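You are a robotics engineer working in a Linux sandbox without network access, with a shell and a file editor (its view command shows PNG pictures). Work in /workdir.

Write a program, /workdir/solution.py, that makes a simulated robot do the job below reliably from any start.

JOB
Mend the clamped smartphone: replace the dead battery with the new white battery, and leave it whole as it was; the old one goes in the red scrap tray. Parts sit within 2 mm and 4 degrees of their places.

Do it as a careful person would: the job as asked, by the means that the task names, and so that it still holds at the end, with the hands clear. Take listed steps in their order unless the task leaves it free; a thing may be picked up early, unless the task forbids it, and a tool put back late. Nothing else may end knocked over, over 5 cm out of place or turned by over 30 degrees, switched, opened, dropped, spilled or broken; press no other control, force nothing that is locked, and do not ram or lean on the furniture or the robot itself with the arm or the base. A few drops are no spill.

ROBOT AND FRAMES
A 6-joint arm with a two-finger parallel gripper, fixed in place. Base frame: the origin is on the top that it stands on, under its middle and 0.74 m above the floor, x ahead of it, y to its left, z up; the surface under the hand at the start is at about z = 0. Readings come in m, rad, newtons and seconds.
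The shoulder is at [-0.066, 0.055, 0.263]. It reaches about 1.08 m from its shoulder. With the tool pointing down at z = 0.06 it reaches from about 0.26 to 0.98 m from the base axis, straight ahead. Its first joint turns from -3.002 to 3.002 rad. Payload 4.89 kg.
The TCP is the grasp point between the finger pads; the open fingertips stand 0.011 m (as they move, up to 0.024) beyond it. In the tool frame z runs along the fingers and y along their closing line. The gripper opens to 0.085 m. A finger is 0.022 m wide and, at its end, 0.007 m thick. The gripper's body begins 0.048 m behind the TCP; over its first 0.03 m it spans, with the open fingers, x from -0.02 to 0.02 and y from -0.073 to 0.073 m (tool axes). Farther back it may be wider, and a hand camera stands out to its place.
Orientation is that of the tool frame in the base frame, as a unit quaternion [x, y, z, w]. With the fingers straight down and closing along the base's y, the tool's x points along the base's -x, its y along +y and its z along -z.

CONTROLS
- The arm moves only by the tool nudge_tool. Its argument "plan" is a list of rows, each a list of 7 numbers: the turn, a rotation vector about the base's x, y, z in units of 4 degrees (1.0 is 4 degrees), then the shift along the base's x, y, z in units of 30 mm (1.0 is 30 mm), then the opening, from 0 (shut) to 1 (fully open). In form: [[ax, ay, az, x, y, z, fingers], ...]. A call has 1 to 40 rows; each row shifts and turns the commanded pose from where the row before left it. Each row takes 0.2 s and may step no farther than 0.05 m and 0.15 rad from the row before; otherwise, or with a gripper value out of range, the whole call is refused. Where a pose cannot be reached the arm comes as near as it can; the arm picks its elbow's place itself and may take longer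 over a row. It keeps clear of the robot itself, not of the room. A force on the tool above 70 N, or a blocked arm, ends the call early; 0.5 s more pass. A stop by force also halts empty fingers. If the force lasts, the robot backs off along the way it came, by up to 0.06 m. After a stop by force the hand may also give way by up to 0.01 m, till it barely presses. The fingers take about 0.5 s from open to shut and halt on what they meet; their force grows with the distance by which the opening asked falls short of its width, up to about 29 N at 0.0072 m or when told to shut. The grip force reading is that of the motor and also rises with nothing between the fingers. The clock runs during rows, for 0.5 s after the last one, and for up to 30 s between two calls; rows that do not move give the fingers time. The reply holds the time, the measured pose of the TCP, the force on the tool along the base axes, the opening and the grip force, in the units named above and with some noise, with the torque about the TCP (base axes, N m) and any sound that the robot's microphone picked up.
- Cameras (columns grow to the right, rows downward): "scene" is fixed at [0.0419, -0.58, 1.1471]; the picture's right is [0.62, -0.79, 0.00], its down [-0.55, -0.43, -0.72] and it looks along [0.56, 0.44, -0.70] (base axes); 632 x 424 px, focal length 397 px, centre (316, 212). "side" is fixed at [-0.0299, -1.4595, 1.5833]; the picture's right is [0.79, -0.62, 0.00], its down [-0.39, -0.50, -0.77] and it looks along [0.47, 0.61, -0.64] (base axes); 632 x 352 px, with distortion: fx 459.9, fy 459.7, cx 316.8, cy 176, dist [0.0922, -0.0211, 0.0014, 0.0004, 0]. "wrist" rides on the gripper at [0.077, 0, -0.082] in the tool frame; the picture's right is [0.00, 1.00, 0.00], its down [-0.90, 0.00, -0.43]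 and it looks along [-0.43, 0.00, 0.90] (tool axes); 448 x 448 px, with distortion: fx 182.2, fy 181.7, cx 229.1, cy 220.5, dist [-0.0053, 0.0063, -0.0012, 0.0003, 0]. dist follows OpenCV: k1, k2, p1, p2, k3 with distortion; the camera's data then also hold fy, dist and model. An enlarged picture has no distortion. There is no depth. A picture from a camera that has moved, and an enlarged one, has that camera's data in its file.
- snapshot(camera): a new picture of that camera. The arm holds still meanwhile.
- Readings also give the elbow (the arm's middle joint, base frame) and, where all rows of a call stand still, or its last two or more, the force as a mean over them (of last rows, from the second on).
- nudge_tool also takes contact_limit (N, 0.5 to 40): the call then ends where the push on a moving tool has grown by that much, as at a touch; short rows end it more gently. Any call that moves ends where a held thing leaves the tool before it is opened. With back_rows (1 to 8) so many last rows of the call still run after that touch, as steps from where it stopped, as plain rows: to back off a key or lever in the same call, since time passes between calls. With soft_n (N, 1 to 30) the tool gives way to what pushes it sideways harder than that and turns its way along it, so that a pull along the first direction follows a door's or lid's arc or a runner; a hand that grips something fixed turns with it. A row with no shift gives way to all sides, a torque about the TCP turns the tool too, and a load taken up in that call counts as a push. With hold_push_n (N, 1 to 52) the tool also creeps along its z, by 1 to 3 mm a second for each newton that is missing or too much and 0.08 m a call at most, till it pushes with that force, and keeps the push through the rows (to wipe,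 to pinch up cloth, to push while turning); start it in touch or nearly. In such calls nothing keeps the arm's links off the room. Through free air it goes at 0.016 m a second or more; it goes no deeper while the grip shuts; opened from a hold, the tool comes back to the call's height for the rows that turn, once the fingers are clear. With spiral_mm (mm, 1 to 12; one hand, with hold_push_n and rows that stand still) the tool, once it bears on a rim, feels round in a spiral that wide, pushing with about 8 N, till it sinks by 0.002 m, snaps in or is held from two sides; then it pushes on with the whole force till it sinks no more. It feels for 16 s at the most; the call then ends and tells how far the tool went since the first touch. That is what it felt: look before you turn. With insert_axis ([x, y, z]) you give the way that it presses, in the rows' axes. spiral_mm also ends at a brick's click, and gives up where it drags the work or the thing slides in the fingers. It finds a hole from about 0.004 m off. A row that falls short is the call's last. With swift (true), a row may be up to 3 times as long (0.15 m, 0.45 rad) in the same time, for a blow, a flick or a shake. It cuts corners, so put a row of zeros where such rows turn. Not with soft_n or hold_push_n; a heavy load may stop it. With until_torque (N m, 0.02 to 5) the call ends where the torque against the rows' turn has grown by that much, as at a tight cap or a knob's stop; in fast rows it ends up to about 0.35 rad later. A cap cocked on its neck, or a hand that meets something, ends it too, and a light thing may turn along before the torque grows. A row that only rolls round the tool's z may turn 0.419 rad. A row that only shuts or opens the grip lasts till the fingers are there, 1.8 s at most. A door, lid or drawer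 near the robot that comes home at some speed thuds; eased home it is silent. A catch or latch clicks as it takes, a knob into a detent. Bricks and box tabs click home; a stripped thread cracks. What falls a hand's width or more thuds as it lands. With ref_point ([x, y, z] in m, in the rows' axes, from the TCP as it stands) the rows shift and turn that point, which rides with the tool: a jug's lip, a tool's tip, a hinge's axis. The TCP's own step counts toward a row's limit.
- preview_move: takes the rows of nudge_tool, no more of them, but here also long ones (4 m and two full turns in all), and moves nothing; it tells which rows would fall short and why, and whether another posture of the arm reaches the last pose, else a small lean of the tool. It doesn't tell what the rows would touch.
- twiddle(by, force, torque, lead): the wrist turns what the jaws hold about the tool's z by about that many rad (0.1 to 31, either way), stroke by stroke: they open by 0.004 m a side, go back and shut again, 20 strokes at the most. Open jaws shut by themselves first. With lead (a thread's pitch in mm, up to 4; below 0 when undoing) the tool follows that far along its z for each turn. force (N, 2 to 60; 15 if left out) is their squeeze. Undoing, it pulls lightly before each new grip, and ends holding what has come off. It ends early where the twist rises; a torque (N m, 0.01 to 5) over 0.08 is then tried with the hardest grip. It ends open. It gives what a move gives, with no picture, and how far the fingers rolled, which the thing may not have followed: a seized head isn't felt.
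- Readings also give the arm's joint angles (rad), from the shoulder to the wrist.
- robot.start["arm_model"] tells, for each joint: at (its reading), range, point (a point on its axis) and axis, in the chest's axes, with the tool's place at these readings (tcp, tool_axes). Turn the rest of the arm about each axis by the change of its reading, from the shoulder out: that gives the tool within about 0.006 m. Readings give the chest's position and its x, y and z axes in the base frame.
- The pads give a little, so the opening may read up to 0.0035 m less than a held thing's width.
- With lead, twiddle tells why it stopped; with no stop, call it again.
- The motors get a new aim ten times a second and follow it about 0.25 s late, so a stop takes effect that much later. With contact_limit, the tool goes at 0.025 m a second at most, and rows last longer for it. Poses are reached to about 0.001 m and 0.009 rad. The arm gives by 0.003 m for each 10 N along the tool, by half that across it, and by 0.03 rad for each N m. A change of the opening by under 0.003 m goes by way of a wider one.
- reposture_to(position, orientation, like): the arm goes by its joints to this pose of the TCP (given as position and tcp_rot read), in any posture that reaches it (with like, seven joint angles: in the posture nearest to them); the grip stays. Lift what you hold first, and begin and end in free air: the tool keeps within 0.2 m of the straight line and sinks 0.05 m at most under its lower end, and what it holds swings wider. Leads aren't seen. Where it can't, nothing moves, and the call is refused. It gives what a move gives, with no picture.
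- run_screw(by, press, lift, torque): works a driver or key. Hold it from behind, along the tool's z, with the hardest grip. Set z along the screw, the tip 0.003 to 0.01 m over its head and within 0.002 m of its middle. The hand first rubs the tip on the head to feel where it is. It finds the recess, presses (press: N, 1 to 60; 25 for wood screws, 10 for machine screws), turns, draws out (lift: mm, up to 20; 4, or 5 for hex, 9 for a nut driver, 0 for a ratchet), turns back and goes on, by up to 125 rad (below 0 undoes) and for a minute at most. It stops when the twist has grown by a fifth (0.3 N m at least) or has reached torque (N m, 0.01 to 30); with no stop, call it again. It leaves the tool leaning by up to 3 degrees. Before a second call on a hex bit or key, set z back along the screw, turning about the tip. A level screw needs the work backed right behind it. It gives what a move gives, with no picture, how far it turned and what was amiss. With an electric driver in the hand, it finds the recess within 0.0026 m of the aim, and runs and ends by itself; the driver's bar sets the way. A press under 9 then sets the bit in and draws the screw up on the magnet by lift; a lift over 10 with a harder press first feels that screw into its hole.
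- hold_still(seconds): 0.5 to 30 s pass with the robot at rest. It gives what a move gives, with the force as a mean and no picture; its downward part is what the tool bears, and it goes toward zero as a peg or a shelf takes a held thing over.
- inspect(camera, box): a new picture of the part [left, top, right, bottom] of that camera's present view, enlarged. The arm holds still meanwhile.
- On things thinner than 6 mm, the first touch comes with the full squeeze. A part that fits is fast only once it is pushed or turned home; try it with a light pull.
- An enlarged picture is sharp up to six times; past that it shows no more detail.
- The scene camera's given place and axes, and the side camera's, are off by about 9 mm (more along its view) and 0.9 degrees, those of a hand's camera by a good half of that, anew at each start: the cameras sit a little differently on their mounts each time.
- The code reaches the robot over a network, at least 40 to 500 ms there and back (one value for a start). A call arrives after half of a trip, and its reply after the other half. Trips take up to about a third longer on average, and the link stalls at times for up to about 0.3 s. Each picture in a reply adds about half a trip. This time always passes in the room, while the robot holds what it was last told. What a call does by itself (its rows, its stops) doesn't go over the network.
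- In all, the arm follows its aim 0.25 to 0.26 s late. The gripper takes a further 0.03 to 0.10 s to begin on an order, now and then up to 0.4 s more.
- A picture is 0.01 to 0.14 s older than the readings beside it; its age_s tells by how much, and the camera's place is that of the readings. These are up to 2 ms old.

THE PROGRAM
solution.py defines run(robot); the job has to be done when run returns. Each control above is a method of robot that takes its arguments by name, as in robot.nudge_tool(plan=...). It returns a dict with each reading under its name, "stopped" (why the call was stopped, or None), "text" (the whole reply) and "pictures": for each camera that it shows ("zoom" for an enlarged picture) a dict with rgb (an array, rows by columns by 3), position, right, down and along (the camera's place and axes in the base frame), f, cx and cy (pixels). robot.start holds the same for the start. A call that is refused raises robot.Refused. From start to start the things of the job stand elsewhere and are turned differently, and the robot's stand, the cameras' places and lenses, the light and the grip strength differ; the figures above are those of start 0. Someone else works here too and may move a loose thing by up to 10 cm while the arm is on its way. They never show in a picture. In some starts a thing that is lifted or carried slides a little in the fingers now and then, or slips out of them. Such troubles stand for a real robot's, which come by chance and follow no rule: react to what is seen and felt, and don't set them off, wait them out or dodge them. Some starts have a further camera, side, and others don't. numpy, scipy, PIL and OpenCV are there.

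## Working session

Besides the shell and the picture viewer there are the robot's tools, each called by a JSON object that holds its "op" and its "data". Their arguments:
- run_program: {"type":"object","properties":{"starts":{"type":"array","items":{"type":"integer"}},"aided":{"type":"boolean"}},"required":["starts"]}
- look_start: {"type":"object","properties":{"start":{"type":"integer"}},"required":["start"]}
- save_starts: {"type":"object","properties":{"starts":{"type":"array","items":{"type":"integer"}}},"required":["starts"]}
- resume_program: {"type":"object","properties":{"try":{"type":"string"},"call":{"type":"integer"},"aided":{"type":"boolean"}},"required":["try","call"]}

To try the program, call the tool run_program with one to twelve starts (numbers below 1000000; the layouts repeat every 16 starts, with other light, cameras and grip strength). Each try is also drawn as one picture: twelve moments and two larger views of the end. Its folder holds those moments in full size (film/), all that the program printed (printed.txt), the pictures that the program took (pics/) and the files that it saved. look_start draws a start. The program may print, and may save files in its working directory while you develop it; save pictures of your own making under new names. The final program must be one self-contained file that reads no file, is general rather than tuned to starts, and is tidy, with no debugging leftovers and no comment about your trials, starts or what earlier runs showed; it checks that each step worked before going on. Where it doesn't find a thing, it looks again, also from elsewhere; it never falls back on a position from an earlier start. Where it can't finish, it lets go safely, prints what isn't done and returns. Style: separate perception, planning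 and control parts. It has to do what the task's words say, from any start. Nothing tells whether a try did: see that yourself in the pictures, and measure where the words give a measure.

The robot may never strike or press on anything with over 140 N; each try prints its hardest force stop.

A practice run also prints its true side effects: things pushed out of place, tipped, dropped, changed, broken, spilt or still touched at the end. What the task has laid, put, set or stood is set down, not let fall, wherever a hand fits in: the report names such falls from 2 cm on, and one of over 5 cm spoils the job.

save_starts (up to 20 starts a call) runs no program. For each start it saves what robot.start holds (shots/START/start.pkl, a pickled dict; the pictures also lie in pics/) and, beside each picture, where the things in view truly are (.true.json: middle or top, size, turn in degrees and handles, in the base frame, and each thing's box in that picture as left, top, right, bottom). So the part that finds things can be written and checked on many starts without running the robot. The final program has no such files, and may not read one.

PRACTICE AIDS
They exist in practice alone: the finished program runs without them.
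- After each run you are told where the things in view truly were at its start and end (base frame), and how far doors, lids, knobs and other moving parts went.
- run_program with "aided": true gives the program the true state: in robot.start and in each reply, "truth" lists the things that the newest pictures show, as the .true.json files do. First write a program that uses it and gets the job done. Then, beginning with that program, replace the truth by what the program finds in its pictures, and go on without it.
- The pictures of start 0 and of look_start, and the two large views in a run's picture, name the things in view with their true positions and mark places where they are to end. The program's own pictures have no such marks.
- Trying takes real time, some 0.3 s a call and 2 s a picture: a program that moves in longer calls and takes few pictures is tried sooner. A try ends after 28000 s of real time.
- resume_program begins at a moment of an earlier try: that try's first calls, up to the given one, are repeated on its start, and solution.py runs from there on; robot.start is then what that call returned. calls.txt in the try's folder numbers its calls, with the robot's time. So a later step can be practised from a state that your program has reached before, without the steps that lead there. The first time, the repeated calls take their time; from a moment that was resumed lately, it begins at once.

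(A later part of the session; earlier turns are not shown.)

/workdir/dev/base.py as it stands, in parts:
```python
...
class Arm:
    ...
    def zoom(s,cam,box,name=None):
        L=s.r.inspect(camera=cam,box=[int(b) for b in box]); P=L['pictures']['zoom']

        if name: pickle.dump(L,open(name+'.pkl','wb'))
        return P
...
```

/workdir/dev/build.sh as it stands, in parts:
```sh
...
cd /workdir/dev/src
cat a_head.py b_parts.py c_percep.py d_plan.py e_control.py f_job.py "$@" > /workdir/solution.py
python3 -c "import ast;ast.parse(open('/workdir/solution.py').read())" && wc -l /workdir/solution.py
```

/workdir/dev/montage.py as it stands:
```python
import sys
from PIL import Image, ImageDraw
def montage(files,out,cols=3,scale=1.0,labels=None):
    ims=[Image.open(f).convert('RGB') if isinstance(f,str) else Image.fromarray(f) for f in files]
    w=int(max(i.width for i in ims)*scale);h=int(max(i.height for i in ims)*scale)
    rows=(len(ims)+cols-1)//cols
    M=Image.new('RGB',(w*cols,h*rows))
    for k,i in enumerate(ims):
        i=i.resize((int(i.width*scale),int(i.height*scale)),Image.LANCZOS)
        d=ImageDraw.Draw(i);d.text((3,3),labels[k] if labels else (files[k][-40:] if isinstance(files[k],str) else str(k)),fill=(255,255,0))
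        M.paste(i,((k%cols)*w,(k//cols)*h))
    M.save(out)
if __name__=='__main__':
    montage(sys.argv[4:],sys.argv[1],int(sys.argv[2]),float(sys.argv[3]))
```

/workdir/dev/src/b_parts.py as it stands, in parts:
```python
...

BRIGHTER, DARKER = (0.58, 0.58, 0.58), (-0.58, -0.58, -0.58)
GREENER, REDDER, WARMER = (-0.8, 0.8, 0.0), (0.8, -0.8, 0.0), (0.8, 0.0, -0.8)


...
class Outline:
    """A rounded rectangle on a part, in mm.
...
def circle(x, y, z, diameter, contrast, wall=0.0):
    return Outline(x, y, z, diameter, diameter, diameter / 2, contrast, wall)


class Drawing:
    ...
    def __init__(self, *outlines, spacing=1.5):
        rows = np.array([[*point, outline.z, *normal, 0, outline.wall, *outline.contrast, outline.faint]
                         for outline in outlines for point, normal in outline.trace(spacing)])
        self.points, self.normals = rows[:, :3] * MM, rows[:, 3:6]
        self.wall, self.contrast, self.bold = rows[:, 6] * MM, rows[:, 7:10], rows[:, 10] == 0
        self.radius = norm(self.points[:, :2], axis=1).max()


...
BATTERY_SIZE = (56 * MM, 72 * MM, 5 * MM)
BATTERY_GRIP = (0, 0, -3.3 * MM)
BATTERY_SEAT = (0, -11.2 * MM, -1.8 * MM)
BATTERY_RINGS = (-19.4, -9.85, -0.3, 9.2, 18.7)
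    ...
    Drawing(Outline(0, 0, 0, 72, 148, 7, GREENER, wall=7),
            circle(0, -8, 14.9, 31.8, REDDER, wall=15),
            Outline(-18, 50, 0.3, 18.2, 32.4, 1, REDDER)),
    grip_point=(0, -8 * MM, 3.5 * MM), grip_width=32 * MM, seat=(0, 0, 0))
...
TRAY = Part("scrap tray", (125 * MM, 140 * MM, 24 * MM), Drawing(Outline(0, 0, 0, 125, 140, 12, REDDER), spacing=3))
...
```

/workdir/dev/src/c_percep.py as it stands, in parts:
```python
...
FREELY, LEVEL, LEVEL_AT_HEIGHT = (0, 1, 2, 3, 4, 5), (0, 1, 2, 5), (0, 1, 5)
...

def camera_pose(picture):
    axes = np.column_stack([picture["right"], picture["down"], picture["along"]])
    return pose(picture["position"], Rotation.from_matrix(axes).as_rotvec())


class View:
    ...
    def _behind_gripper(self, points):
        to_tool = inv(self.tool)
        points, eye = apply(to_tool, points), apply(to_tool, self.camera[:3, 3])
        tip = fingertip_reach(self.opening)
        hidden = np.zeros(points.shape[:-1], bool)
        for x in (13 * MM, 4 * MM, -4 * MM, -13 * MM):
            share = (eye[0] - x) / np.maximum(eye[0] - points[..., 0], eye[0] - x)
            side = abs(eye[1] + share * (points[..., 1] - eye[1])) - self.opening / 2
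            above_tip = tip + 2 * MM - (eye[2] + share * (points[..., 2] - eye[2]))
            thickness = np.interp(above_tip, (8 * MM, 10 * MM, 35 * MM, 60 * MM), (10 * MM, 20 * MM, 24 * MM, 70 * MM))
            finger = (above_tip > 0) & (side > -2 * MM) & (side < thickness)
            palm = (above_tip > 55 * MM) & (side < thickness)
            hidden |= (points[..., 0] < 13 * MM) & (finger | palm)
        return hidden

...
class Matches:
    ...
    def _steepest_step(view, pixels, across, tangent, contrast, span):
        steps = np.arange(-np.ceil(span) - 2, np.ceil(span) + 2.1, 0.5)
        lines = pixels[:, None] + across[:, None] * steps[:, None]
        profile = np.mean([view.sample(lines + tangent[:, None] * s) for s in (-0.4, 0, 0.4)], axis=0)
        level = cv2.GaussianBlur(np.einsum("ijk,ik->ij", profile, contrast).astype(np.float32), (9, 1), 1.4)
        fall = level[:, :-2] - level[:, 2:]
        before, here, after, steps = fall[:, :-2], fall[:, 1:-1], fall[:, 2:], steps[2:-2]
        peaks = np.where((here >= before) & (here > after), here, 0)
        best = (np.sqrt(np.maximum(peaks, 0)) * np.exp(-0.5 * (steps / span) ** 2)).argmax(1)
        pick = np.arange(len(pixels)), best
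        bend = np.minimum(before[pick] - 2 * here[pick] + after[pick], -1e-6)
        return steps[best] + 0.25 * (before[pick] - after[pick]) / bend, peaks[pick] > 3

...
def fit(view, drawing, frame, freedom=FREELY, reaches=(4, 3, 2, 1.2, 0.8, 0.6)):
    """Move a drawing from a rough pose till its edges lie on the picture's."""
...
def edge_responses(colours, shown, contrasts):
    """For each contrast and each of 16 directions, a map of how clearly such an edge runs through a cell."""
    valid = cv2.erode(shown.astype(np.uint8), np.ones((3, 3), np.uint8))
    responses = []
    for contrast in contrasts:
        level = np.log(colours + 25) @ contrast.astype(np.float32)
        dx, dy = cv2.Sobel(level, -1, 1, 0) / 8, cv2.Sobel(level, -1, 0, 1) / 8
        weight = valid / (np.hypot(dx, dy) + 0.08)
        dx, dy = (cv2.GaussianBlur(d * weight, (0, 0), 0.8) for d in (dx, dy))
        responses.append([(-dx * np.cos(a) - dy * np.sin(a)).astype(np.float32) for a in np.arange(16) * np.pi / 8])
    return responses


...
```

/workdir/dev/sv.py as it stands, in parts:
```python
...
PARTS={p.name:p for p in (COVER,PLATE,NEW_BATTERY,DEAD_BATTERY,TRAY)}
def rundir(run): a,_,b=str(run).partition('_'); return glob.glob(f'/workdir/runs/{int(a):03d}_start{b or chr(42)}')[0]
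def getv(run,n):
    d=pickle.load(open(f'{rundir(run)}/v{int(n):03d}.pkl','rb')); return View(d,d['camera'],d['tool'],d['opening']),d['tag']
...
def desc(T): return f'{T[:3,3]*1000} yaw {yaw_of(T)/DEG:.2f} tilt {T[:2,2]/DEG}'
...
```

```bash
cd /workdir/dev/src; cat f_job.py z_debug.py x1.py; cat ../sv.py
```

```text
# ---------------------------------------------------------------------------------------------------------------
# The job
# ---------------------------------------------------------------------------------------------------------------

LIKELY, SURE = 0.5, 0.72
RESTING_HEIGHTS = (4 * MM, 17 * MM, 30 * MM, 40 * MM)
ATTEMPTS = 12


class Repair:
    def __init__(self, robot):
        self.robot = robot
        self.arm = Arm(robot)
        self.camera = HandCamera(robot, self.arm)
        self.bench = None
        self.places = {}
        self.carrying, self.held = None, None
        self.spots = []
        self.fast = set()

    # -- Finding things

    def spot_phone(self):
        """The phone's pose if any camera shows it clearly from where the arm is now."""
        for name in self.robot.start["pictures"]:
            whole = View(self.robot.snapshot(camera=name)["pictures"][name])
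            for spot in green_spots(whole)[:5]:
                around = spot + [(x, y, 0) for x in (-0.13, 0.13) for y in (-0.13, 0.13)]
                view = View(enlarged(self.robot, name, whole, whole.project(around)))
                sighting = search(view, COVER.drawing, [pose(spot)], 0.06, LEVEL)
                if sighting.quality > SURE and abs(sighting.pose[2, 3] - PHONE_TOP) < 0.05:
                    return flat_pose(view.point_at(view.project(sighting.pose[:3, 3]), PHONE_TOP), yaw_of(sighting.pose))
        return None

    def find_phone(self):
        first = at_height(self.arm.tool, max(self.arm.tool[2, 3], OVER_LEAFLET))
        for lookout in [None, first]:
            if lookout is not None:
                self.arm.go(lookout)
            phone = self.spot_phone()
            if phone is not None:
                return phone
        raise Unfinished("the phone was not found")

    def settle_in(self):
        """Go to the phone, and measure its pose and the hand camera's."""
        self.bench = Bench(self.find_phone())
        for waypoint in self.bench.way_in(self.arm.tool):
            self.arm.go(waypoint)
        view = self.camera.view(corners(COVER, self.bench.phone, 0.09))
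        sighting = search(view, COVER.drawing, [self.bench.phone], 0.1, LEVEL)
        if sighting.quality < LIKELY:
            raise Unfinished("the hand camera does not show the phone")
        self.bench = Bench(at_height(sighting.pose, PHONE_TOP))
        sightings = []
        for target in self.bench.calibration_poses():
            self.arm.go(target, rest=4)
            sighting = self.sight(COVER, sightings[-1].pose if sightings else self.bench.phone)
            if sighting:
                sightings.append(sighting)
        self.camera.mount, phone, misfit = calibrate(sightings, self.camera.mount)
        self.bench = Bench(phone)
        self.places = {part: self.bench.seat(part) for part in (COVER, PLATE, DEAD_BATTERY)}

    def sight(self, part, frame):
        """A sure sighting of a part at or near a pose, without moving; else None."""
        freedom = LEVEL if part is TRAY else FREELY
        view = self.camera.view(corners(part, frame, 12 * MM))
        sighting = fit(view, part.drawing, frame, freedom)
        if sighting.quality < 0.85:
            other = search(view, part.drawing, [raised(frame, rise) for rise in (-8 * MM, 0, 8 * MM)], 20 * MM, freedom)
            sighting = max(sighting, other, key=lambda candidate: candidate.quality)
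        return sighting if sighting.quality > SURE else None

    def look_closely(self, part, frame):
        self.arm.travel(self.bench.vantage(frame[:3, 3], TRAVEL_HEIGHT + max(part.size[1] - 0.12, 0)))
        sighting = self.sight(part, frame)
        if sighting:
            self.places[part] = sighting.pose
        return sighting is not None

    def searches(self, part):
        """Where to look for a part: the tool's pose, the planes to search, and how far."""
        heights = (TRAY.size[2],) if part is TRAY else RESTING_HEIGHTS
        if part in self.places:
            last = self.places[part][:3, 3]
            yield self.bench.vantage(last, 0.15), level_planes(last, heights), 0.14
            if part is not TRAY:
                yield self.bench.vantage(last, 0.12), leaning_planes(last), 0.07
        for x, y in ((0.10, -0.06), (0.25, 0.0), (0.0, 0.0), (0.2, -0.15), (0.38, 0.0)):
            yield self.bench.overview(x, y), level_planes(apply(self.bench.frame, (x + 0.05, y, 0)), heights), 0.25

    def locate(self, part):
        if part in self.places and self.look_closely(part, self.places[part]):
            return self.places[part]
        for vantage, planes, radius in self.searches(part):
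            self.arm.travel(vantage)
            around = planes[0][:3, 3] + [(x, y, 0) for x in (-radius, radius) for y in (-radius, radius)]
            sighting = search(self.camera.view(around), part.drawing, planes, radius, LEVEL if part is TRAY else FREELY)
            if sighting.quality > LIKELY and self.look_closely(part, sighting.pose):
                return self.places[part]
        raise Unfinished(f"the {part.name} was not found")

    def find_parking(self, part):
        for x, y in ((0.10, -0.06), (0.22, -0.10)):
            self.arm.travel(self.bench.overview(x, y))
            self.spots = self.bench.parking_spots(part, self.camera.view())
            if self.spots:
                return
        raise Unfinished(f"there is no free place to lay the {part.name}")

    # -- Handling parts

    def pick(self, part, attempt):
        arm = self.arm
        arm.asked_opening = part.grip_width + (10 * MM if part.size == BATTERY_SIZE else 14 * MM)
        back_off = pose((0, 0, -(22 * MM if part is COVER else 14 * MM)))
        above = self.bench.grip(part, self.places[part], attempt) @ back_off
        arm.travel(above)
        arm.go(above, stride=0.012, rest=3)
        sighting = self.sight(part, self.places[part])
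        if sighting is None or gap(sighting.pose, self.places[part])[0] > 10 * MM:
            raise Retry("it is no longer where it was")
        self.places[part] = sighting.pose
        grip = self.bench.grip(part, sighting.pose, attempt)
        arm.align(grip @ back_off, 0.6 * MM)
        if arm.feel(grip):
            short = apply(inv(grip), arm.tool[:3, 3])[2]
            if short < -2.2 * MM:
                raise Retry("the fingers met something on the way down")
            arm.step(arm.tool[:3, 2] * -0.8 * MM)
        arm.set_fingers(0.0)
        self.fast.discard(part)
        if abs(arm.opening - part.grip_width + MM) > 3 * MM:
            raise Retry("the fingers did not close on it")
        self.carrying, self.held = part, inv(arm.tool) @ sighting.pose
        self.lift()

    def lift(self):
        arm = self.arm
        rise = carried(self.carrying, self.held, arm.tool)[2, 3] - arm.tool[2, 3]
        arm.step((0, 0, max(rise, 8 * MM)), stride=4 * MM)
        self.check_hold()

    def check_hold(self):
        """Measure how the carried part lies in the fingers."""
        part = self.carrying
        self.places[part] = self.arm.tool @ self.held
        if self.arm.opening < part.grip_width - 5 * MM or "left the tool" in (self.arm.stopped or ""):
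            self.carrying = None
            raise Retry("it slipped out of the fingers")
        sighting = self.sight(part, self.places[part])
        if sighting is None:
            raise Retry("it cannot be seen in the fingers")
        self.held = inv(sighting.matches.view.tool) @ sighting.pose

    def carry(self, target):
        """Bring the carried part over a pose, low over the bench."""
        hover = carried(self.carrying, self.held, target @ inv(self.held))
        arrived = self.arm.move(hover, stride=0.02, rest=3)
        self.check_hold()
        if not arrived or gap(self.arm.tool, hover)[0] > 15 * MM:
            raise Retry("it could not be carried there")

    def set_down(self, target):
        """Lower the carried part to a pose and let go. False, with the part lifted again, if it lands too high."""
        rest = target @ inv(self.held)
        self.arm.go(raised(rest, 28 * MM), stride=0.01, rest=0)
        self.arm.feel(raised(rest, -4 * MM))
        if self.arm.tool[2, 3] > rest[2, 3] + 5 * MM:
            self.lift()
            return False
        self.let_go()
        return True

    def let_go(self):
        part, arm = self.carrying, self.arm
        arm.unload()
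        self.places[part], self.carrying = arm.tool @ self.held, None
        arm.set_fingers(part.grip_width + 9 * MM)
        arm.step(arm.tool[:3, 2] * -0.02, stride=0.01, rest=0)

    def park(self, part):
        for spot in self.spots:
            self.carry(spot)
            if self.set_down(spot):
                return
        raise Unfinished(f"the {part.name} could not be laid down")

    def scrap(self, part):
        self.carry(self.bench.in_tray(self.places[TRAY]))
        sighting = self.sight(TRAY, self.places[TRAY])
        if sighting is None:
            raise Retry("the tray is no longer where it was")
        self.places[TRAY] = sighting.pose
        if not self.set_down(self.bench.in_tray(sighting.pose)):
            raise Retry("it did not reach the tray's floor")

    def seat(self, part):
        raise Unfinished("todo")

    def recover(self):
        """After a failed attempt: lay down what the fingers still hold, and draw them back."""
        part = self.carrying
        if part and self.arm.opening > part.grip_width - 5 * MM:
            self.arm.move(carried(part, self.held, self.arm.tool), stride=4 * MM)
            self.park(part)
        else:
            if part:
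                self.places[part], self.carrying = self.arm.tool @ self.held, None
            if self.arm.asked_opening == 0:
                self.arm.set_fingers(min(self.arm.opening + 10 * MM, FULL_OPENING))
            self.arm.step(self.arm.tool[:3, 2] * -0.02, stride=0.005, rest=0)

    # -- The steps

    def is_parked(self, part):
        frame = self.locate(part)
        return self.bench.is_off_phone(part, frame) and corners(part, frame)[:, 2].max() < part.size[2] + 4 * MM

    def is_scrapped(self, part):
        tray, frame = self.locate(TRAY), self.locate(part)
        inside = abs(apply(inv(tray), corners(part, frame))[:, :2]) < np.array(TRAY.size[:2]) / 2
        return inside.all() and corners(part, frame)[:, 2].max() < 14 * MM

    def is_seated(self, part):
        distance, angle = gap(self.locate(part), self.bench.seat(part))
        return part in self.fast and distance < 1.5 * MM and angle < 2.5 * DEG

    def transfer(self, part, deliver, is_done):
        for attempt in range(ATTEMPTS):
            try:
                if self.carrying:
                    self.recover()
                self.arm.asked_opening = FULL_OPENING
                if is_done(part):
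                    return
                self.find_parking(part)
                self.pick(part, attempt)
                deliver(part)
            except Retry as trouble:
                print(f"{part.name}: {trouble}; trying again")
                if not self.carrying:
                    self.recover()
        raise Unfinished(f"the {part.name} could not be put in its place")

    def steps(self):
        return [("take off the back cover", COVER, self.park, self.is_parked),
                ("take off the camera cover plate", PLATE, self.park, self.is_parked),
                ("put the dead battery in the scrap tray", DEAD_BATTERY, self.scrap, self.is_scrapped),
                ("fit the new battery", NEW_BATTERY, self.seat, self.is_seated),
                ("fit the camera cover plate", PLATE, self.seat, self.is_seated),
                ("fit the back cover", COVER, self.seat, self.is_seated)]


def run(robot):
    repair = Repair(robot)
    steps = repair.steps()
    try:
        repair.settle_in()
        while steps:
            repair.transfer(*steps[0][1:])
            print("Done:", steps.pop(0)[0])
    except (Unfinished, Retry, robot.Refused) as trouble:
        print(f"Stopped because {trouble}. Not done: " + "; ".join(step[0] for step in steps))


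# ======== DEBUG
import pickle as _pk, time as _time
np.set_printoptions(precision=2, suppress=True, linewidth=200)
_log = {'n': 0, 'R': None, 'reply': None}
def _d(T):
    R = _log['R']
    if R is not None and R.bench is not None: T = inv(R.bench.frame) @ T
    return f'{T[:3,3]*1000} yaw {yaw_of(T)/DEG:.2f} tilt {T[:2,2]/DEG}'
def _truth(key):
    for t in (_log['reply'] or {}).get('truth', []):
        if key in t['name'] and 'centre' in t: return f"TRUE {t['centre']} {t['yaw']} tilt {t.get('tilt')}"
    return ''
_KEY = {COVER: 'back cover', PLATE: 'plate', NEW_BATTERY: 'white', DEAD_BATTERY: 'dead', TRAY: 'tray'}
def _wrap(cls, name, after=None, before=None):
    f = getattr(cls, name) if cls else globals()[name]
    def g(*a, **k):
        if before: before(*a, **k)
        r = f(*a, **k)
        if after: after(r, *a, **k)
        return r
    setattr(cls, name, g) if cls else globals().__setitem__(name, g)
def _rd(r, arm, reply):
    _log['reply'] = reply; _log['n'] += 1
    h = re.findall(r'heard: (.*)', reply['text'])
    if h or reply['stopped'] or _log.get('verbose'):
        print(f"      [{reply['time_s']}] {_d(arm.tool @ inv(HAND_ON_PART))} F {arm.force} T {reply['ft_torque']} o {arm.opening} {h or ''} {(reply['stopped'] or '')[:60]}")
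_wrap(Arm, '_read', _rd)
_wrap(Repair, '__init__', lambda r, s, robot: _log.update(R=s))
def _save(view, tag):
    _log['v'] = _log.get('v', 0) + 1
    _pk.dump(dict(rgb=view.rgb.astype(np.uint8), f=view.focal, cx=view.centre[0], cy=view.centre[1], camera=view.camera, tool=view.tool, opening=view.opening, tag=tag), open(f"v{_log['v']:03d}.pkl", 'wb'))
    return _log['v']
def _name(d): return next(p.name for p in _KEY if p.drawing is d)
_wrap(None, 'search', lambda r, view, d, planes, radius, *a: print(f"    search v{_save(view, (_name(d), r.pose, planes, radius))} {_name(d)} n{len(planes)} r{radius}: q {r.quality:.2f} {_d(r.pose)}"))
_wrap(Repair, 'sight', lambda r, s, part, frame: print(f"    sight {part.name}: " + (f"v{_save(r.matches.view, (part.name, r.pose))} q {r.quality:.2f} {_d(r.pose)} {_truth(_KEY[part])}" if r else 'NONE')))
_wrap(None, 'calibrate', lambda r, sightings, mount: print('  calib', len(sightings), 'mount', (inv(mount) @ r[0])[:3, 3] * 1000, rotvec_of(inv(mount) @ r[0]) / DEG, 'phone', r[1][:3, 3] * 1000, round(yaw_of(r[1]) / DEG, 2), 'misfit', round(r[2], 3), _truth('back cover')))
_wrap(Bench, 'parking_spots', lambda r, b, part, view: print(f"    spots v{_save(view, ('spots', b.phone))}", [np.round(b.local(s[:3, 3])[:2] * 1000) for s in r]))
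_wrap(Repair, 'check_hold', lambda r, s: print('    held', (inv(s.held)[:3, 3] - np.array(s.carrying.grip_point) - [0, 0, fingertip_reach(s.carrying.grip_width)]) * 1000, rotvec_of(inv(s.held) @ inv(HAND_ON_PART)) / DEG))
for _n in ('pick', 'park', 'scrap', 'seat', 'recover', 'locate'):
    _wrap(Repair, _n, before=lambda s, *a, _n=_n: print(f"  {_n} {a[0].name if a else ''} t={_log['reply']['time_s']} cpu={_time.process_time():.0f}"))
def _seat(self, part):
    arm=self.arm; seat=self.bench.seat(part)
    self.carry(seat)
    up={NEW_BATTERY:7.5*MM,PLATE:4*MM,COVER:8*MM}[part]
    offs=[(0.8,0),(-0.8,0),(0,0.8),(0,-0.8),(1.4,0),(-1.4,0),(0,1.4),(0,-1.4),(2,0),(-2,0),(0,2),(0,-2),(0,0)]
    for o in offs:
        aim=seat@pose((o[0]*MM,o[1]*MM,0))
        arm.align(raised(aim, up) @ inv(self.held)); a0=inv(seat)@arm.tool@self.held
        arm.sounds.clear()
        arm.feel(raised(aim, -3*MM) @ inv(self.held)); a1=inv(seat)@arm.tool@self.held
        for i in range(6):
            if 'snap' in arm.sounds: break
            arm.step((0,0,-0.6*MM),rest=3)
            if arm.force[2]>4.5: break
        F=arm.force; snd=list(arm.sounds)
        self.check_hold(); a2=inv(seat)@arm.tool@self.held
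        print('EXP',part.name,o,'hover',a0[:2,3]*1000,round(yaw_of(a0)/DEG,2),'touch',a1[:3,3]*1000,'end',a2[:3,3]*1000,a2[:2,2]/DEG,'F',F,snd)
        if o!=(0,0):
            arm.step((0,0,up-a2[2,3]+MM),stride=0.003); self.check_hold()
    self.let_go()
    if part is NEW_BATTERY:
        arm.set_fingers(0.02)
        top=hand_at(seat,(0,0,fingertip_reach(0.02)))
        arm.go(raised(top,4*MM),stride=0.005); arm.feel(raised(top,-3*MM))
        arm.step((0,0,0.03),stride=0.005)
    self.fast.add(part)
Repair.seat=_seat
_is=Repair.is_seated
Repair.is_seated=lambda s,p: (_is(s,p) or p in s.fast)
"""show saved views: python3 dev/sv.py run n n n"""
import sys,glob; sys.path.insert(0,'/workdir/dev')
import pickle,time
exec(''.join(open(f'/workdir/dev/src/{n}.py').read() for n in ('a_head','b_parts','c_percep','d_plan')))
from montage import montage
np.set_printoptions(precision=2,suppress=True,linewidth=170)
PARTS={p.name:p for p in (COVER,PLATE,NEW_BATTERY,DEAD_BATTERY,TRAY)}
def rundir(run): a,_,b=str(run).partition('_'); return glob.glob(f'/workdir/runs/{int(a):03d}_start{b or chr(42)}')[0]
def getv(run,n):
    d=pickle.load(open(f'{rundir(run)}/v{int(n):03d}.pkl','rb')); return View(d,d['camera'],d['tool'],d['opening']),d['tag']
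def show(v,d,T,sc=2):
    im=cv2.resize(v.rgb.astype(np.uint8),None,fx=sc,fy=sc,interpolation=cv2.INTER_CUBIC)
    if d is None: return im
    m=Matches(v,d,T,0.6); W=apply(T,d.points); sh=v.shows(W)
    for p,k in zip(v.project(W),sh): cv2.circle(im,tuple(int(a) for a in np.clip((p+.5)*sc,-9999,9999)),1,(255,255,0) if k else (0,0,255),-1)
    ok=abs(m.misfit(T))<m.tolerance
    for p,k in zip(m.pixels,ok): cv2.circle(im,tuple(int(a) for a in (p+.5)*sc),1,(0,255,255) if k else (255,0,0),-1)
    return im
def desc(T): return f'{T[:3,3]*1000} yaw {yaw_of(T)/DEG:.2f} tilt {T[:2,2]/DEG}'
if __name__=='__main__':
    ims=[]
    for n in sys.argv[2:]:
        v,tag=getv(sys.argv[1],n); ims.append(show(v,PARTS[tag[0]].drawing if tag[0] in PARTS else None,tag[1]))
    k=len(ims); montage(ims,'/tmp/m.png',min(k,2) if k<=4 else 3 if k<=6 else 4,0.9 if k<=2 else 0.7 if k<=4 else 0.55 if k<=6 else 0.45,sys.argv[2:])
```

{"op": "resume_program", "data": {"try": "017_start1", "call": 118, "aided": true}}

```text
start 1: the program ran to its end; ended at 187 s after 2 calls; force stops 0; side effects: none; picture: runs/018_start1/film.png
truly, at the start (base frame, m): white battery middle [0.555, 0.198, 0.017], turned 34.0 degrees; camera cover plate middle [0.404, 0.228, 0.032], turned 0.0 degrees; green back cover middle [0.404, 0.18, 0.036], turned 0.0 degrees; red scrap tray top [0.703, 0.288, 0.003], turned -2.0 degrees; leaflet middle [0.336, 0.409, 0.133], turned 8.0 degrees; amber tape roll middle [-0.016, 0.475, 0.01], turned 0.0 degrees
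truly, at the end (base frame, m): white battery middle [0.555, 0.198, 0.017], turned 34.0 degrees; camera cover plate middle [0.406, 0.032, 0.004], turned 0.0 degrees; green back cover middle [0.524, 0.036, 0.011], turned 0.0 degrees; dead battery middle [0.703, 0.287, 0.007], turned -2.0 degrees; red scrap tray top [0.703, 0.288, 0.003], turned -2.0 degrees; battery rest middle [0.559, 0.193, 0.007], turned 34.0 degrees; red scrap tray middle [0.703, 0.288, 0.012], turned -2.0 degrees; leaflet middle [0.336, 0.409, 0.133], turned 8.0 degrees; steel tweezers middle [0.824, 0.455, 0.002], turned 20.0 degrees
{'stopped': None, 'position': [0.5583, 0.1926, 0.0363], 'tcp_rot': [0.885, -0.466, -0.001, -0.003], 'force': [1.5, -0.9, 0.3], 'opening': 0.0666}
time_s: 187.3
position: [0.5586, 0.1926, 0.0369]
tcp_rot: [0.885, -0.466, -0.001, -0.003]
force: [0.7, -0.4, -0.5]
mean force: [-0.02, -0.31, 0.05]
ft_torque: [-0.04, 0.0, -0.02]
opening: 0.0666
finger_force: 0.0
joint angles: [0.112, 0.564, 0.0, 2.073, 2.637, 1.564, -2.059]
elbow: [0.2845, 0.0338, 0.6203]
chest position: [-0.0, -0.0, 0.263]
chest axes: [[1.0, 0.0, 0.0], [0.0, 1.0, 0.0], [0.0, 0.0, 1.0]]
[{'name': 'white battery', 'centre': [0.555, 0.198, 0.017], 'size': [0.055, 0.084, 0.005], 'yaw': 34.0, 'tilt': 0, 'foot_top_z': [0.014, 0.019]}, {'name': 'battery rest', 'centre': [0.559, 0.193, 0.007], 'size': [0.074, 0.094, 0.014], 'yaw': 34.0, 'tilt': 0, 'foot_top_z': [0.0, 0.014]}]
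```

```bash
cd /workdir; sed -n 104,126p runs/017_start1/calls.txt | cut -c1-260; grep -n -A14 "pick new battery" runs/017_start1/printed.txt | head -60
```

```text
104 167.1 s inspect
105 169.4 s nudge_tool
106 169.5 s inspect
107 171.8 s nudge_tool
108 174.1 s nudge_tool
109 174.2 s inspect
110 175.5 s nudge_tool
111 176.7 s nudge_tool
112 177.9 s nudge_tool
113 179.1 s nudge_tool
114 180.4 s nudge_tool
115 181.6 s nudge_tool
116 182.8 s nudge_tool
117 184.0 s nudge_tool
118 187.8 s nudge_tool
119 189.4 s nudge_tool
120 191.4 s nudge_tool
121 192.8 s nudge_tool
122 194.1 s nudge_tool
123 196.3 s nudge_tool
124 196.4 s inspect
125 198.7 s nudge_tool
126 198.8 s inspect
69:  pick new battery t=169.4 cpu=9
70-    sight new battery: v38 q 0.97 [154.82  13.45  18.88] yaw 34.12 tilt [ 0.05 -0.09] TRUE [0.555, 0.198, 0.017] 34.0 tilt 0
71-new battery: the fingers did not close on it; trying again
72-  recover  t=189.4 cpu=9
73-  locate new battery t=192.8 cpu=9
74-    search v39 new battery n3 r0.02: q 0.34 [160.58   5.73  39.16] yaw 123.64 tilt [-3.53 -0.38]
75-    sight new battery: NONE
76-    search v40 new battery n4 r0.14: q 0.53 [179.58  30.63   1.14] yaw 32.35 tilt [13.61 12.99]
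77-    search v41 new battery n3 r0.02: q 0.99 [177.1   28.11  16.33] yaw 34.29 tilt [19.92 13.44]
78-    sight new battery: v42 q 0.99 [177.1   28.11  16.33] yaw 34.29 tilt [19.92 13.44] TRUE [0.577, 0.212, 0.014] 34.0 tilt 25
79-    spots v43 [array([ 214., -100.]), array([286., -28.]), array([ 214., -204.])]
80:  pick new battery t=204.8 cpu=12
81-    search v44 new battery n3 r0.02: q 0.26 [175.09   2.22  33.07] yaw 124.37 tilt [18.34 13.75]
82-    sight new battery: NONE
83-new battery: it is no longer where it was; trying again
84-  recover  t=209.8 cpu=13
85-  locate new battery t=212.0 cpu=13
86-    search v45 new battery n3 r0.02: q 0.25 [160.47  29.29   8.69] yaw -144.25 tilt [20.19  9.77]
87-    sight new battery: NONE
88-    search v46 new battery n4 r0.14: q 0.78 [171.68 100.49   4.6 ] yaw 51.80 tilt [1.25 0.2 ]
89-    sight new battery: v47 q 0.98 [171.31 100.39   4.41] yaw 51.53 tilt [0.53 0.02] TRUE [0.571, 0.284, 0.003] 51.0 tilt 0
90-    spots v48 [array([ 218., -100.]), array([290., -28.]), array([ 218., -204.])]
91:  pick new battery t=223.4 cpu=14
92-    sight new battery: v49 q 0.97 [171.21 100.31   4.86] yaw 51.34 tilt [ 0.21 -0.16] TRUE [0.571, 0.284, 0.003] 51.0 tilt 0
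93-    sight new battery: v50 q 0.92 [169.97  99.86  46.12] yaw 51.15 tilt [ 0.33 -0.07] TRUE [0.57, 0.283, 0.044] 51.0 tilt 0
94-    held [ 0.02 15.43  0.83] [-0.18 -0.22  0.16]
95-    sight new battery: v51 q 0.92 [  1.98 -11.67  45.88] yaw -0.01 tilt [-0.42 -0.12] TRUE [0.406, 0.174, 0.044] 0.0 tilt 0
96-    held [ 0.03 15.37  0.91] [-0.17 -0.    0.22]
97-      [251.9] [ 0.78  4.26 51.4 ] yaw 0.22 tilt [-0.24  0.08] F [-0.1  0.  -1. ] T [0.0, 0.0, -0.02] o 0.055  stopped in row 8: the force on the tool changed by as much a
98-    sight new battery: v52 q 0.96 [  1.04 -11.49  33.16] yaw 0.00 tilt [-0.02 -0.16] TRUE [0.405, 0.174, 0.031] 0.0 tilt 0
99-    held [ 0.05 15.4   0.83] [-0.07  0.02  0.19]
100-EXP new battery (0.8, 0) hover [0.77 0.02] -0.0 touch [0.82 0.12 3.79] end [ 1.04 -0.32  2.98] [-0.02 -0.07] F [-1.98  0.3   6.42] []
101-    sight new battery: v53 q 0.99 [  1.27 -11.54  36.12] yaw 0.03 tilt [-0.15 -0.07] TRUE [0.405, 0.174, 0.034] 0.0 tilt 0
102-    held [ 0.07 15.43  0.78] [-0.04  0.03  0.19]
103-      [262.5] [-0.72  4.76 50.4 ] yaw 0.22 tilt [-0.08  0.08] F [1.  0.  1.2] T [0.05, 0.04, 0.0] o 0.055  stopped in row 6: the force on the tool changed by as much a
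104-    sight new battery: v54 q 0.94 [ -0.86 -10.72  33.01] yaw 0.04 tilt [ 0.03 -0.14] TRUE [0.403, 0.175, 0.031] 0.0 tilt 0
105-    held [ 0.04 15.43  0.79] [-0.06 -0.03  0.16]
```

{"op": "resume_program", "data": {"try": "017_start1", "call": 119, "aided": true}}

```text
start 1: the program ran to its end; ended at 189 s after 2 calls; force stops 0; side effects: mend new is still touched; picture: runs/019_start1/film.png
truly, at the start (base frame, m): white battery middle [0.555, 0.198, 0.017], turned 34.0 degrees; camera cover plate middle [0.404, 0.228, 0.032], turned 0.0 degrees; green back cover middle [0.404, 0.18, 0.036], turned 0.0 degrees; red scrap tray top [0.703, 0.288, 0.003], turned -2.0 degrees; leaflet middle [0.336, 0.409, 0.133], turned 8.0 degrees; amber tape roll middle [-0.016, 0.475, 0.01], turned 0.0 degrees
truly, at the end (base frame, m): white battery middle [0.572, 0.209, 0.016], turned 35.0 degrees; camera cover plate middle [0.406, 0.032, 0.004], turned 0.0 degrees; green back cover middle [0.524, 0.036, 0.011], turned 0.0 degrees; dead battery middle [0.703, 0.287, 0.007], turned -2.0 degrees; red scrap tray top [0.703, 0.288, 0.003], turned -2.0 degrees; battery rest middle [0.559, 0.193, 0.007], turned 34.0 degrees; red scrap tray middle [0.703, 0.288, 0.012], turned -2.0 degrees; leaflet middle [0.336, 0.409, 0.133], turned 8.0 degrees; steel tweezers middle [0.824, 0.455, 0.002], turned 20.0 degrees
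{'stopped': None, 'position': [0.5595, 0.1927, 0.0436], 'tcp_rot': [0.885, -0.466, 0.003, -0.004], 'force': [-3.1, -4.3, 17.6], 'opening': 0.0164}
time_s: 189.1
position: [0.5596, 0.1928, 0.0436]
tcp_rot: [0.885, -0.466, 0.003, -0.004]
force: [-3.5, -3.5, 16.8]
mean force: [-4.35, -3.5, 17.37]
ft_torque: [0.08, -0.13, 0.0]
opening: 0.016
finger_force: 20.7
joint angles: [0.113, 0.55, 0.0, 2.075, 2.635, 1.567, -2.058]
elbow: [0.2776, 0.033, 0.6242]
chest position: [-0.0001, -0.0, 0.263]
chest axes: [[1.0, 0.0, 0.0003], [0.0, 1.0, 0.0001], [-0.0003, -0.0001, 1.0]]
[{'name': 'white battery', 'centre': [0.572, 0.209, 0.016], 'size': [0.055, 0.084, 0.005], 'yaw': 35.0, 'tilt': 7, 'foot_top_z': [0.01, 0.022]}, {'name': 'dead battery', 'centre': [0.703, 0.287, 0.007], 'size': [0.055, 0.084, 0.005], 'yaw': -2.0, 'tilt': 0, 'foot_top_z': [0.004, 0.009]}, {'name': 'battery rest', 'centre': [0.559, 0.193, 0.007], 'size': [0.074, 0.094, 0.014], 'yaw': 34.0, 'tilt': 0, 'foot_top_z': [0.0, 0.014]}]
```

```bash
cd /workdir; ls runs/018_start1/pics | tail -5; head -30 runs/017_start1/calls.txt | tail -3
```

```text
145_zoom.json
145_zoom.png
28 39.6 s nudge_tool
29 40.8 s nudge_tool
30 42.0 s nudge_tool
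```

```bash
cd /workdir; ls runs/018_start1/pics runs/019_start1/pics; python3 -c "
import cv2,glob,numpy as np
a=cv2.imread(sorted(glob.glob('runs/018_start1/pics/*zoom.png'))[-1]);b=cv2.imread(sorted(glob.glob('runs/019_start1/pics/*zoom.png'))[-1])
cv2.imwrite('/tmp/m.png',cv2.resize(np.hstack([a,b]),None,fx=1.7,fy=1.7,interpolation=cv2.INTER_CUBIC))"
```

```text
runs/018_start1/pics:
145_zoom.json
145_zoom.png

runs/019_start1/pics:
147_zoom.json
147_zoom.png
```

View /tmp/m.png

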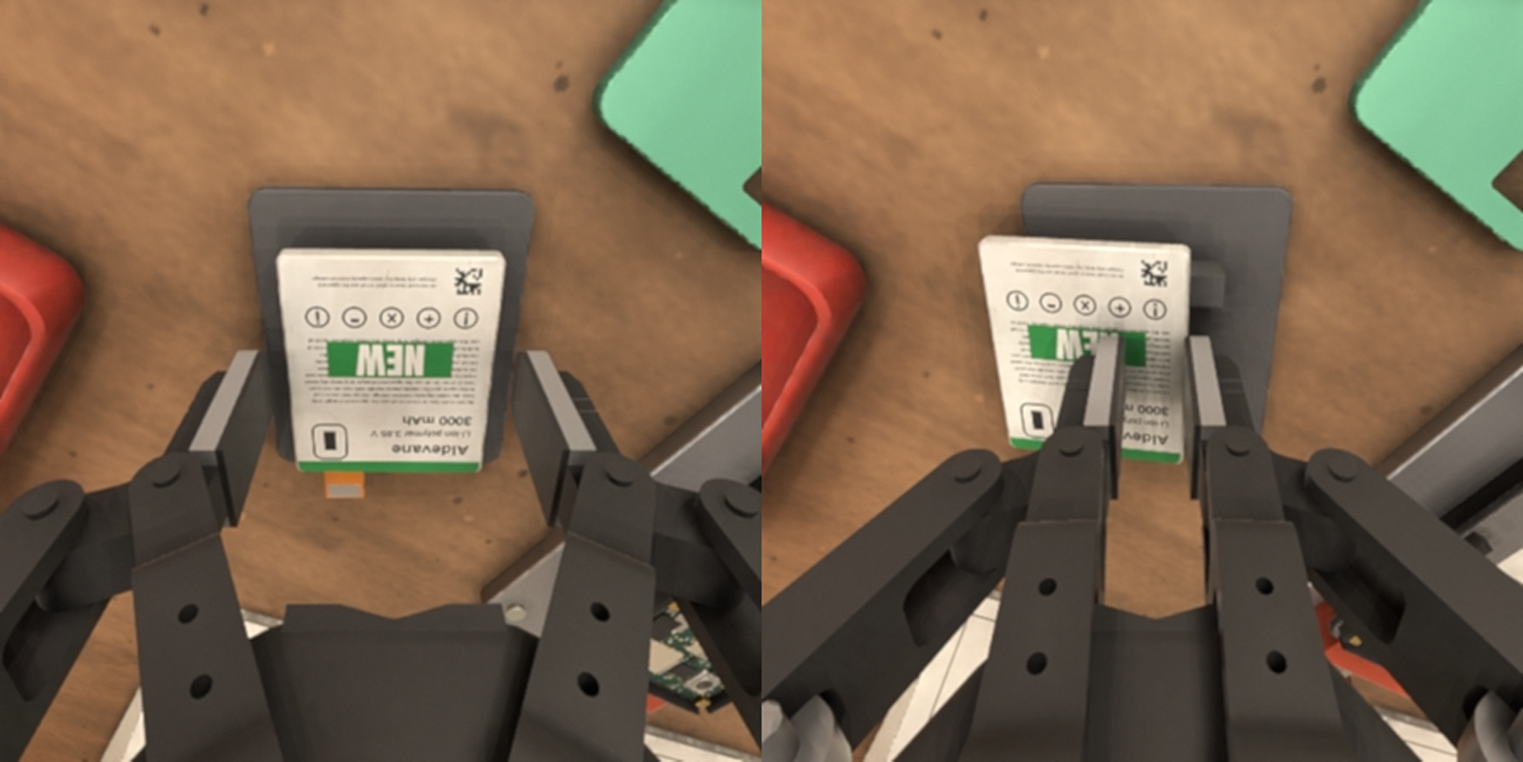

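```bash
cd /workdir/dev/src && python3 - <<'EOF'
import re
b=open('b_parts.py').read()
b=b.replace('''BRIGHTER, DARKER = (0.58, 0.58, 0.58), (-0.58, -0.58, -0.58)
GREENER, REDDER, WARMER = (-0.8, 0.8, 0.0), (0.8, -0.8, 0.0), (0.8, 0.0, -0.8)
''','''# Contrasts are weights for the shades of a colour: brightness, greenness, redness and warmth.
BRIGHTER, DARKER = (1, 0, 0, 0), (-1, 0, 0, 0)
GREENER, LESS_GREEN = (0, 1, 0, 0), (0, -1, 0, 0)
REDDER, WARMER = (0, 0, 1, 0), (0, 0, 0, 1)
''')
b=b.replace("rows[:, 7:10], rows[:, 10] == 0","rows[:, 7:11], rows[:, 11] == 0")
b=b.replace("circle(0, -8, 14.9, 31.8, REDDER, wall=15)","circle(0, -8, 14.9, 31.8, LESS_GREEN, wall=15)")
b=b.replace("Outline(-18, 50, 0.3, 18.2, 32.4, 1, REDDER)","Outline(-18, 50, 0.3, 18.2, 32.4, 1, LESS_GREEN)")
b=b.replace("BATTERY_GRIP = (0, 0, -3.3 * MM)","BATTERY_GRIP = (0, 0, -4 * MM)")
b=b.replace("BATTERY_SEAT = (0, -11.2 * MM, -1.8 * MM)","BATTERY_SEAT = (0, -10.9 * MM, -2 * MM)")
open('b_parts.py','w').write(b)
c=open('c_percep.py').read()
c=c.replace('''def camera_pose(picture):''','''def shades(colours):
    red, green, blue = np.moveaxis(colours, -1, 0)
    return 0.8 * np.stack([0.72 * (red + green + blue), np.maximum(green - red, 0), np.maximum(red - green, 0),
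                           red - blue], -1)


def camera_pose(picture):''')
c=c.replace('np.einsum("ijk,ik->ij", profile, contrast)','np.einsum("ijk,ik->ij", shades(profile), contrast)')
c=c.replace("level = np.log(colours + 25) @ contrast.astype(np.float32)","level = (shades(np.log(colours + 25)) @ contrast).astype(np.float32)")
c=c.replace("palm = (above_tip > 55 * MM)","palm = (above_tip > 68 * MM)")
open('c_percep.py','w').write(c)
EOF
cat > /workdir/dev/refit.py <<'EOF'
import sys; sys.path.insert(0,'/workdir/dev')
from sv import *
import os
for run in sys.argv[1:]:
    for f in sorted(glob.glob(rundir(run)+'/v*.pkl')):
        n=int(f[-7:-4]); v,tag=getv(run,n)
        if tag[0] not in PARTS or len(tag)>2: continue
        p=PARTS[tag[0]]
        s=fit(v,p.drawing,tag[1],LEVEL if p is TRAY else FREELY)
        d=inv(tag[1])@s.pose
        print(run,n,p.name[:12].ljust(12),f'q {s.quality:.2f} exp {s.matches.expected:.0f}',desc(d))
EOF
cd /workdir; ls runs | tail -8; python3 dev/refit.py 17_3 | head -70
```

```text
013_start1
014_start1
015_start1
016_start1
017_start1
017_start3
018_start1
019_start1
17_3 3 back cover   q 0.82 exp 414 [-0.    0.14 -0.4 ] yaw -0.00 tilt [0.07 0.22]
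17_3 4 back cover   q 0.87 exp 358 [-0.08  0.19 -0.43] yaw 0.11 tilt [0.31 0.37]
17_3 5 back cover   q 0.87 exp 400 [ 0.04  0.14 -0.62] yaw -0.03 tilt [-0.59  0.2 ]
17_3 6 back cover   q 0.94 exp 395 [-0.02  0.2  -0.34] yaw 0.00 tilt [0.03 0.26]
17_3 7 back cover   q 0.89 exp 399 [-0.07  0.13 -0.6 ] yaw 0.03 tilt [0.62 0.13]
17_3 8 back cover   q 0.91 exp 388 [ 0.01  0.3  -0.51] yaw -0.06 tilt [-0.56  0.37]
17_3 9 back cover   q 0.83 exp 414 [-0.01  0.12 -0.25] yaw -0.00 tilt [0.   0.08]
17_3 10 back cover   q 0.88 exp 396 [ 0.01  0.17 -0.35] yaw -0.01 tilt [0.11 0.26]
17_3 12 back cover   q 0.90 exp 287 [-0.04  0.39 -0.58] yaw 0.13 tilt [0.43 0.73]
17_3 13 back cover   q 0.94 exp 211 [0.   0.   0.03] yaw -0.09 tilt [-0.31 -0.13]
17_3 14 back cover   q 0.94 exp 211 [-0.03  0.28 -0.44] yaw 0.06 tilt [0.15 0.03]
17_3 15 back cover   q 0.93 exp 398 [-0.01  0.07 -0.72] yaw -0.02 tilt [ 0.03 -0.05]
17_3 16 camera cover q 0.85 exp 184 [-0.  0. -0.] yaw -0.01 tilt [ 0.01 -0.01]
17_3 18 camera cover q 0.99 exp 156 [ 0.  0. -0.] yaw -0.00 tilt [-0.   -0.02]
17_3 19 camera cover q 1.00 exp 106 [-0.  0.  0.] yaw 0.00 tilt [ 0. -0.]
17_3 20 camera cover q 0.90 exp 106 [-0. -0.  0.] yaw 0.00 tilt [ 0. -0.]
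17_3 21 camera cover q 0.93 exp 184 [-0. -0.  0.] yaw 0.00 tilt [0. 0.]
17_3 23 scrap tray   q 1.00 exp 166 [ 0. -0. -0.] yaw 0.00 tilt [0. 0.]
17_3 24 dead battery q 0.99 exp 175 [ 0. -0. -0.] yaw -0.00 tilt [0. 0.]
17_3 26 dead battery q 0.98 exp 175 [ 0.  0. -0.] yaw 0.00 tilt [ 0.01 -0.01]
17_3 27 dead battery q 0.99 exp 175 [ 0. -0.  0.] yaw -0.00 tilt [-0.  0.]
17_3 28 dead battery q 0.99 exp 175 [ 0.  0. -0.] yaw 0.00 tilt [ 0. -0.]
17_3 30 dead battery q 0.99 exp 175 [ 0. -0.  0.] yaw -0.00 tilt [-0.  0.]
17_3 31 scrap tray   q 1.00 exp 166 [-0.  0.  0.] yaw 0.00 tilt [0. 0.]
17_3 32 dead battery q 0.98 exp 175 [ 0.  0. -0.] yaw 0.00 tilt [ 0.   -0.01]
17_3 34 dead battery q 0.99 exp 175 [-0.  0. -0.] yaw -0.00 tilt [-0. -0.]
17_3 35 dead battery q 1.00 exp 175 [-0.  0. -0.] yaw -0.00 tilt [-0. -0.]
17_3 36 dead battery q 0.99 exp 175 [-0. -0.  0.] yaw 0.00 tilt [ 0. -0.]
17_3 38 scrap tray   q 0.71 exp 113 [-0.83  0.15  1.54] yaw -0.09 tilt [0. 0.]
17_3 39 scrap tray   q 1.00 exp 166 [-0.  0.  0.] yaw 0.00 tilt [0. 0.]
17_3 40 dead battery q 0.98 exp 175 [ 0.   -0.    0.01] yaw -0.00 tilt [-0.  0.]
17_3 43 new battery  q 0.99 exp 332 [-0.  0.  0.] yaw -0.00 tilt [-0.   -0.03]
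17_3 45 new battery  q 0.87 exp 296 [ 0.    0.01 -0.  ] yaw 0.00 tilt [ 0.   -0.03]
17_3 47 new battery  q 0.82 exp 250 [ 0.    0.02 -0.01] yaw 0.00 tilt [-0.04 -0.05]
17_3 48 new battery  q 0.90 exp 250 [ 0.    0.01 -0.01] yaw 0.00 tilt [ 0.02 -0.05]
17_3 49 new battery  q 0.92 exp 250 [ 0.01  0.03 -0.04] yaw 0.00 tilt [ 0.02 -0.06]
17_3 50 new battery  q 0.93 exp 250 [ 0.    0.01 -0.  ] yaw -0.00 tilt [ 0.02 -0.04]
17_3 51 new battery  q 0.93 exp 250 [ 0.01  0.03 -0.03] yaw 0.01 tilt [ 0.02 -0.06]
17_3 52 new battery  q 0.90 exp 250 [0.   0.01 0.  ] yaw 0.00 tilt [ 0.01 -0.05]
17_3 53 new battery  q 0.93 exp 251 [ 0.    0.02 -0.03] yaw 0.01 tilt [ 0.01 -0.05]
17_3 54 new battery  q 0.90 exp 250 [0.   0.01 0.  ] yaw 0.00 tilt [ 0.02 -0.04]
17_3 55 new battery  q 0.90 exp 251 [ 0.01  0.04 -0.04] yaw 0.00 tilt [ 0.01 -0.07]
17_3 56 new battery  q 0.90 exp 250 [ 0.    0.01 -0.  ] yaw 0.00 tilt [ 0.01 -0.05]
17_3 57 new battery  q 0.93 exp 251 [ 0.01  0.03 -0.04] yaw 0.00 tilt [ 0.01 -0.06]
17_3 58 new battery  q 0.93 exp 250 [ 0.    0.01 -0.  ] yaw 0.00 tilt [ 0.01 -0.04]
17_3 59 new battery  q 0.91 exp 250 [ 0.    0.01 -0.01] yaw 0.00 tilt [ 0.02 -0.05]
17_3 60 new battery  q 0.92 exp 250 [ 0.    0.01 -0.  ] yaw 0.00 tilt [ 0.01 -0.05]
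17_3 61 new battery  q 0.93 exp 251 [ 0.01  0.03 -0.04] yaw 0.00 tilt [ 0.02 -0.06]
17_3 62 new battery  q 0.88 exp 250 [ 0.    0.01 -0.  ] yaw 0.00 tilt [ 0.03 -0.05]
17_3 63 new battery  q 0.92 exp 251 [ 0.01  0.03 -0.04] yaw 0.00 tilt [ 0.   -0.06]
17_3 64 new battery  q 0.93 exp 250 [0.   0.01 0.  ] yaw 0.00 tilt [ 0.02 -0.05]
17_3 65 new battery  q 0.94 exp 250 [ 0.    0.01 -0.  ] yaw 0.00 tilt [ 0.02 -0.04]
17_3 66 new battery  q 0.92 exp 250 [ 0.    0.01 -0.  ] yaw 0.00 tilt [ 0.02 -0.04]
17_3 67 new battery  q 0.92 exp 250 [ 0.    0.01 -0.  ] yaw 0.00 tilt [ 0.02 -0.05]
17_3 68 new battery  q 0.92 exp 250 [ 0.    0.01 -0.  ] yaw 0.00 tilt [ 0.01 -0.05]
17_3 69 new battery  q 0.93 exp 251 [ 0.01  0.03 -0.03] yaw 0.00 tilt [ 0.   -0.06]
17_3 70 new battery  q 0.91 exp 250 [ 0.    0.01 -0.  ] yaw 0.00 tilt [ 0.02 -0.05]
17_3 71 new battery  q 0.92 exp 250 [ 0.    0.01 -0.  ] yaw 0.00 tilt [ 0.01 -0.05]
17_3 72 new battery  q 0.91 exp 250 [ 0.    0.01 -0.  ] yaw 0.00 tilt [-0.01 -0.05]
17_3 73 new battery  q 0.95 exp 251 [ 0.    0.03 -0.04] yaw 0.01 tilt [-0.02 -0.04]
17_3 74 new battery  q 0.96 exp 332 [-0.    0.   -0.01] yaw -0.00 tilt [-0.01 -0.05]
17_3 75 camera cover q 0.93 exp 183 [ 0.  0. -0.] yaw 0.00 tilt [ 0. -0.]
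17_3 77 camera cover q 0.99 exp 157 [ 0.  0. -0.] yaw 0.00 tilt [0. 0.]
17_3 78 camera cover q 0.90 exp 108 [-0. -0.  0.] yaw 0.00 tilt [ 0. -0.]
17_3 79 camera cover q 1.00 exp 108 [-0. -0.  0.] yaw -0.00 tilt [0. 0.]
17_3 80 camera cover q 1.00 exp 108 [ 0.  0. -0.] yaw -0.00 tilt [-0. -0.]
17_3 81 camera cover q 1.00 exp 108 [-0. -0.  0.] yaw 0.00 tilt [ 0. -0.]
17_3 82 camera cover q 1.00 exp 108 [-0.  0. -0.] yaw 0.00 tilt [ 0. -0.]
17_3 83 camera cover q 1.00 exp 108 [-0. -0.  0.] yaw 0.00 tilt [ 0. -0.]
17_3 84 camera cover q 1.00 exp 108 [-0. -0. -0.] yaw 0.02 tilt [0.03 0.  ]
```

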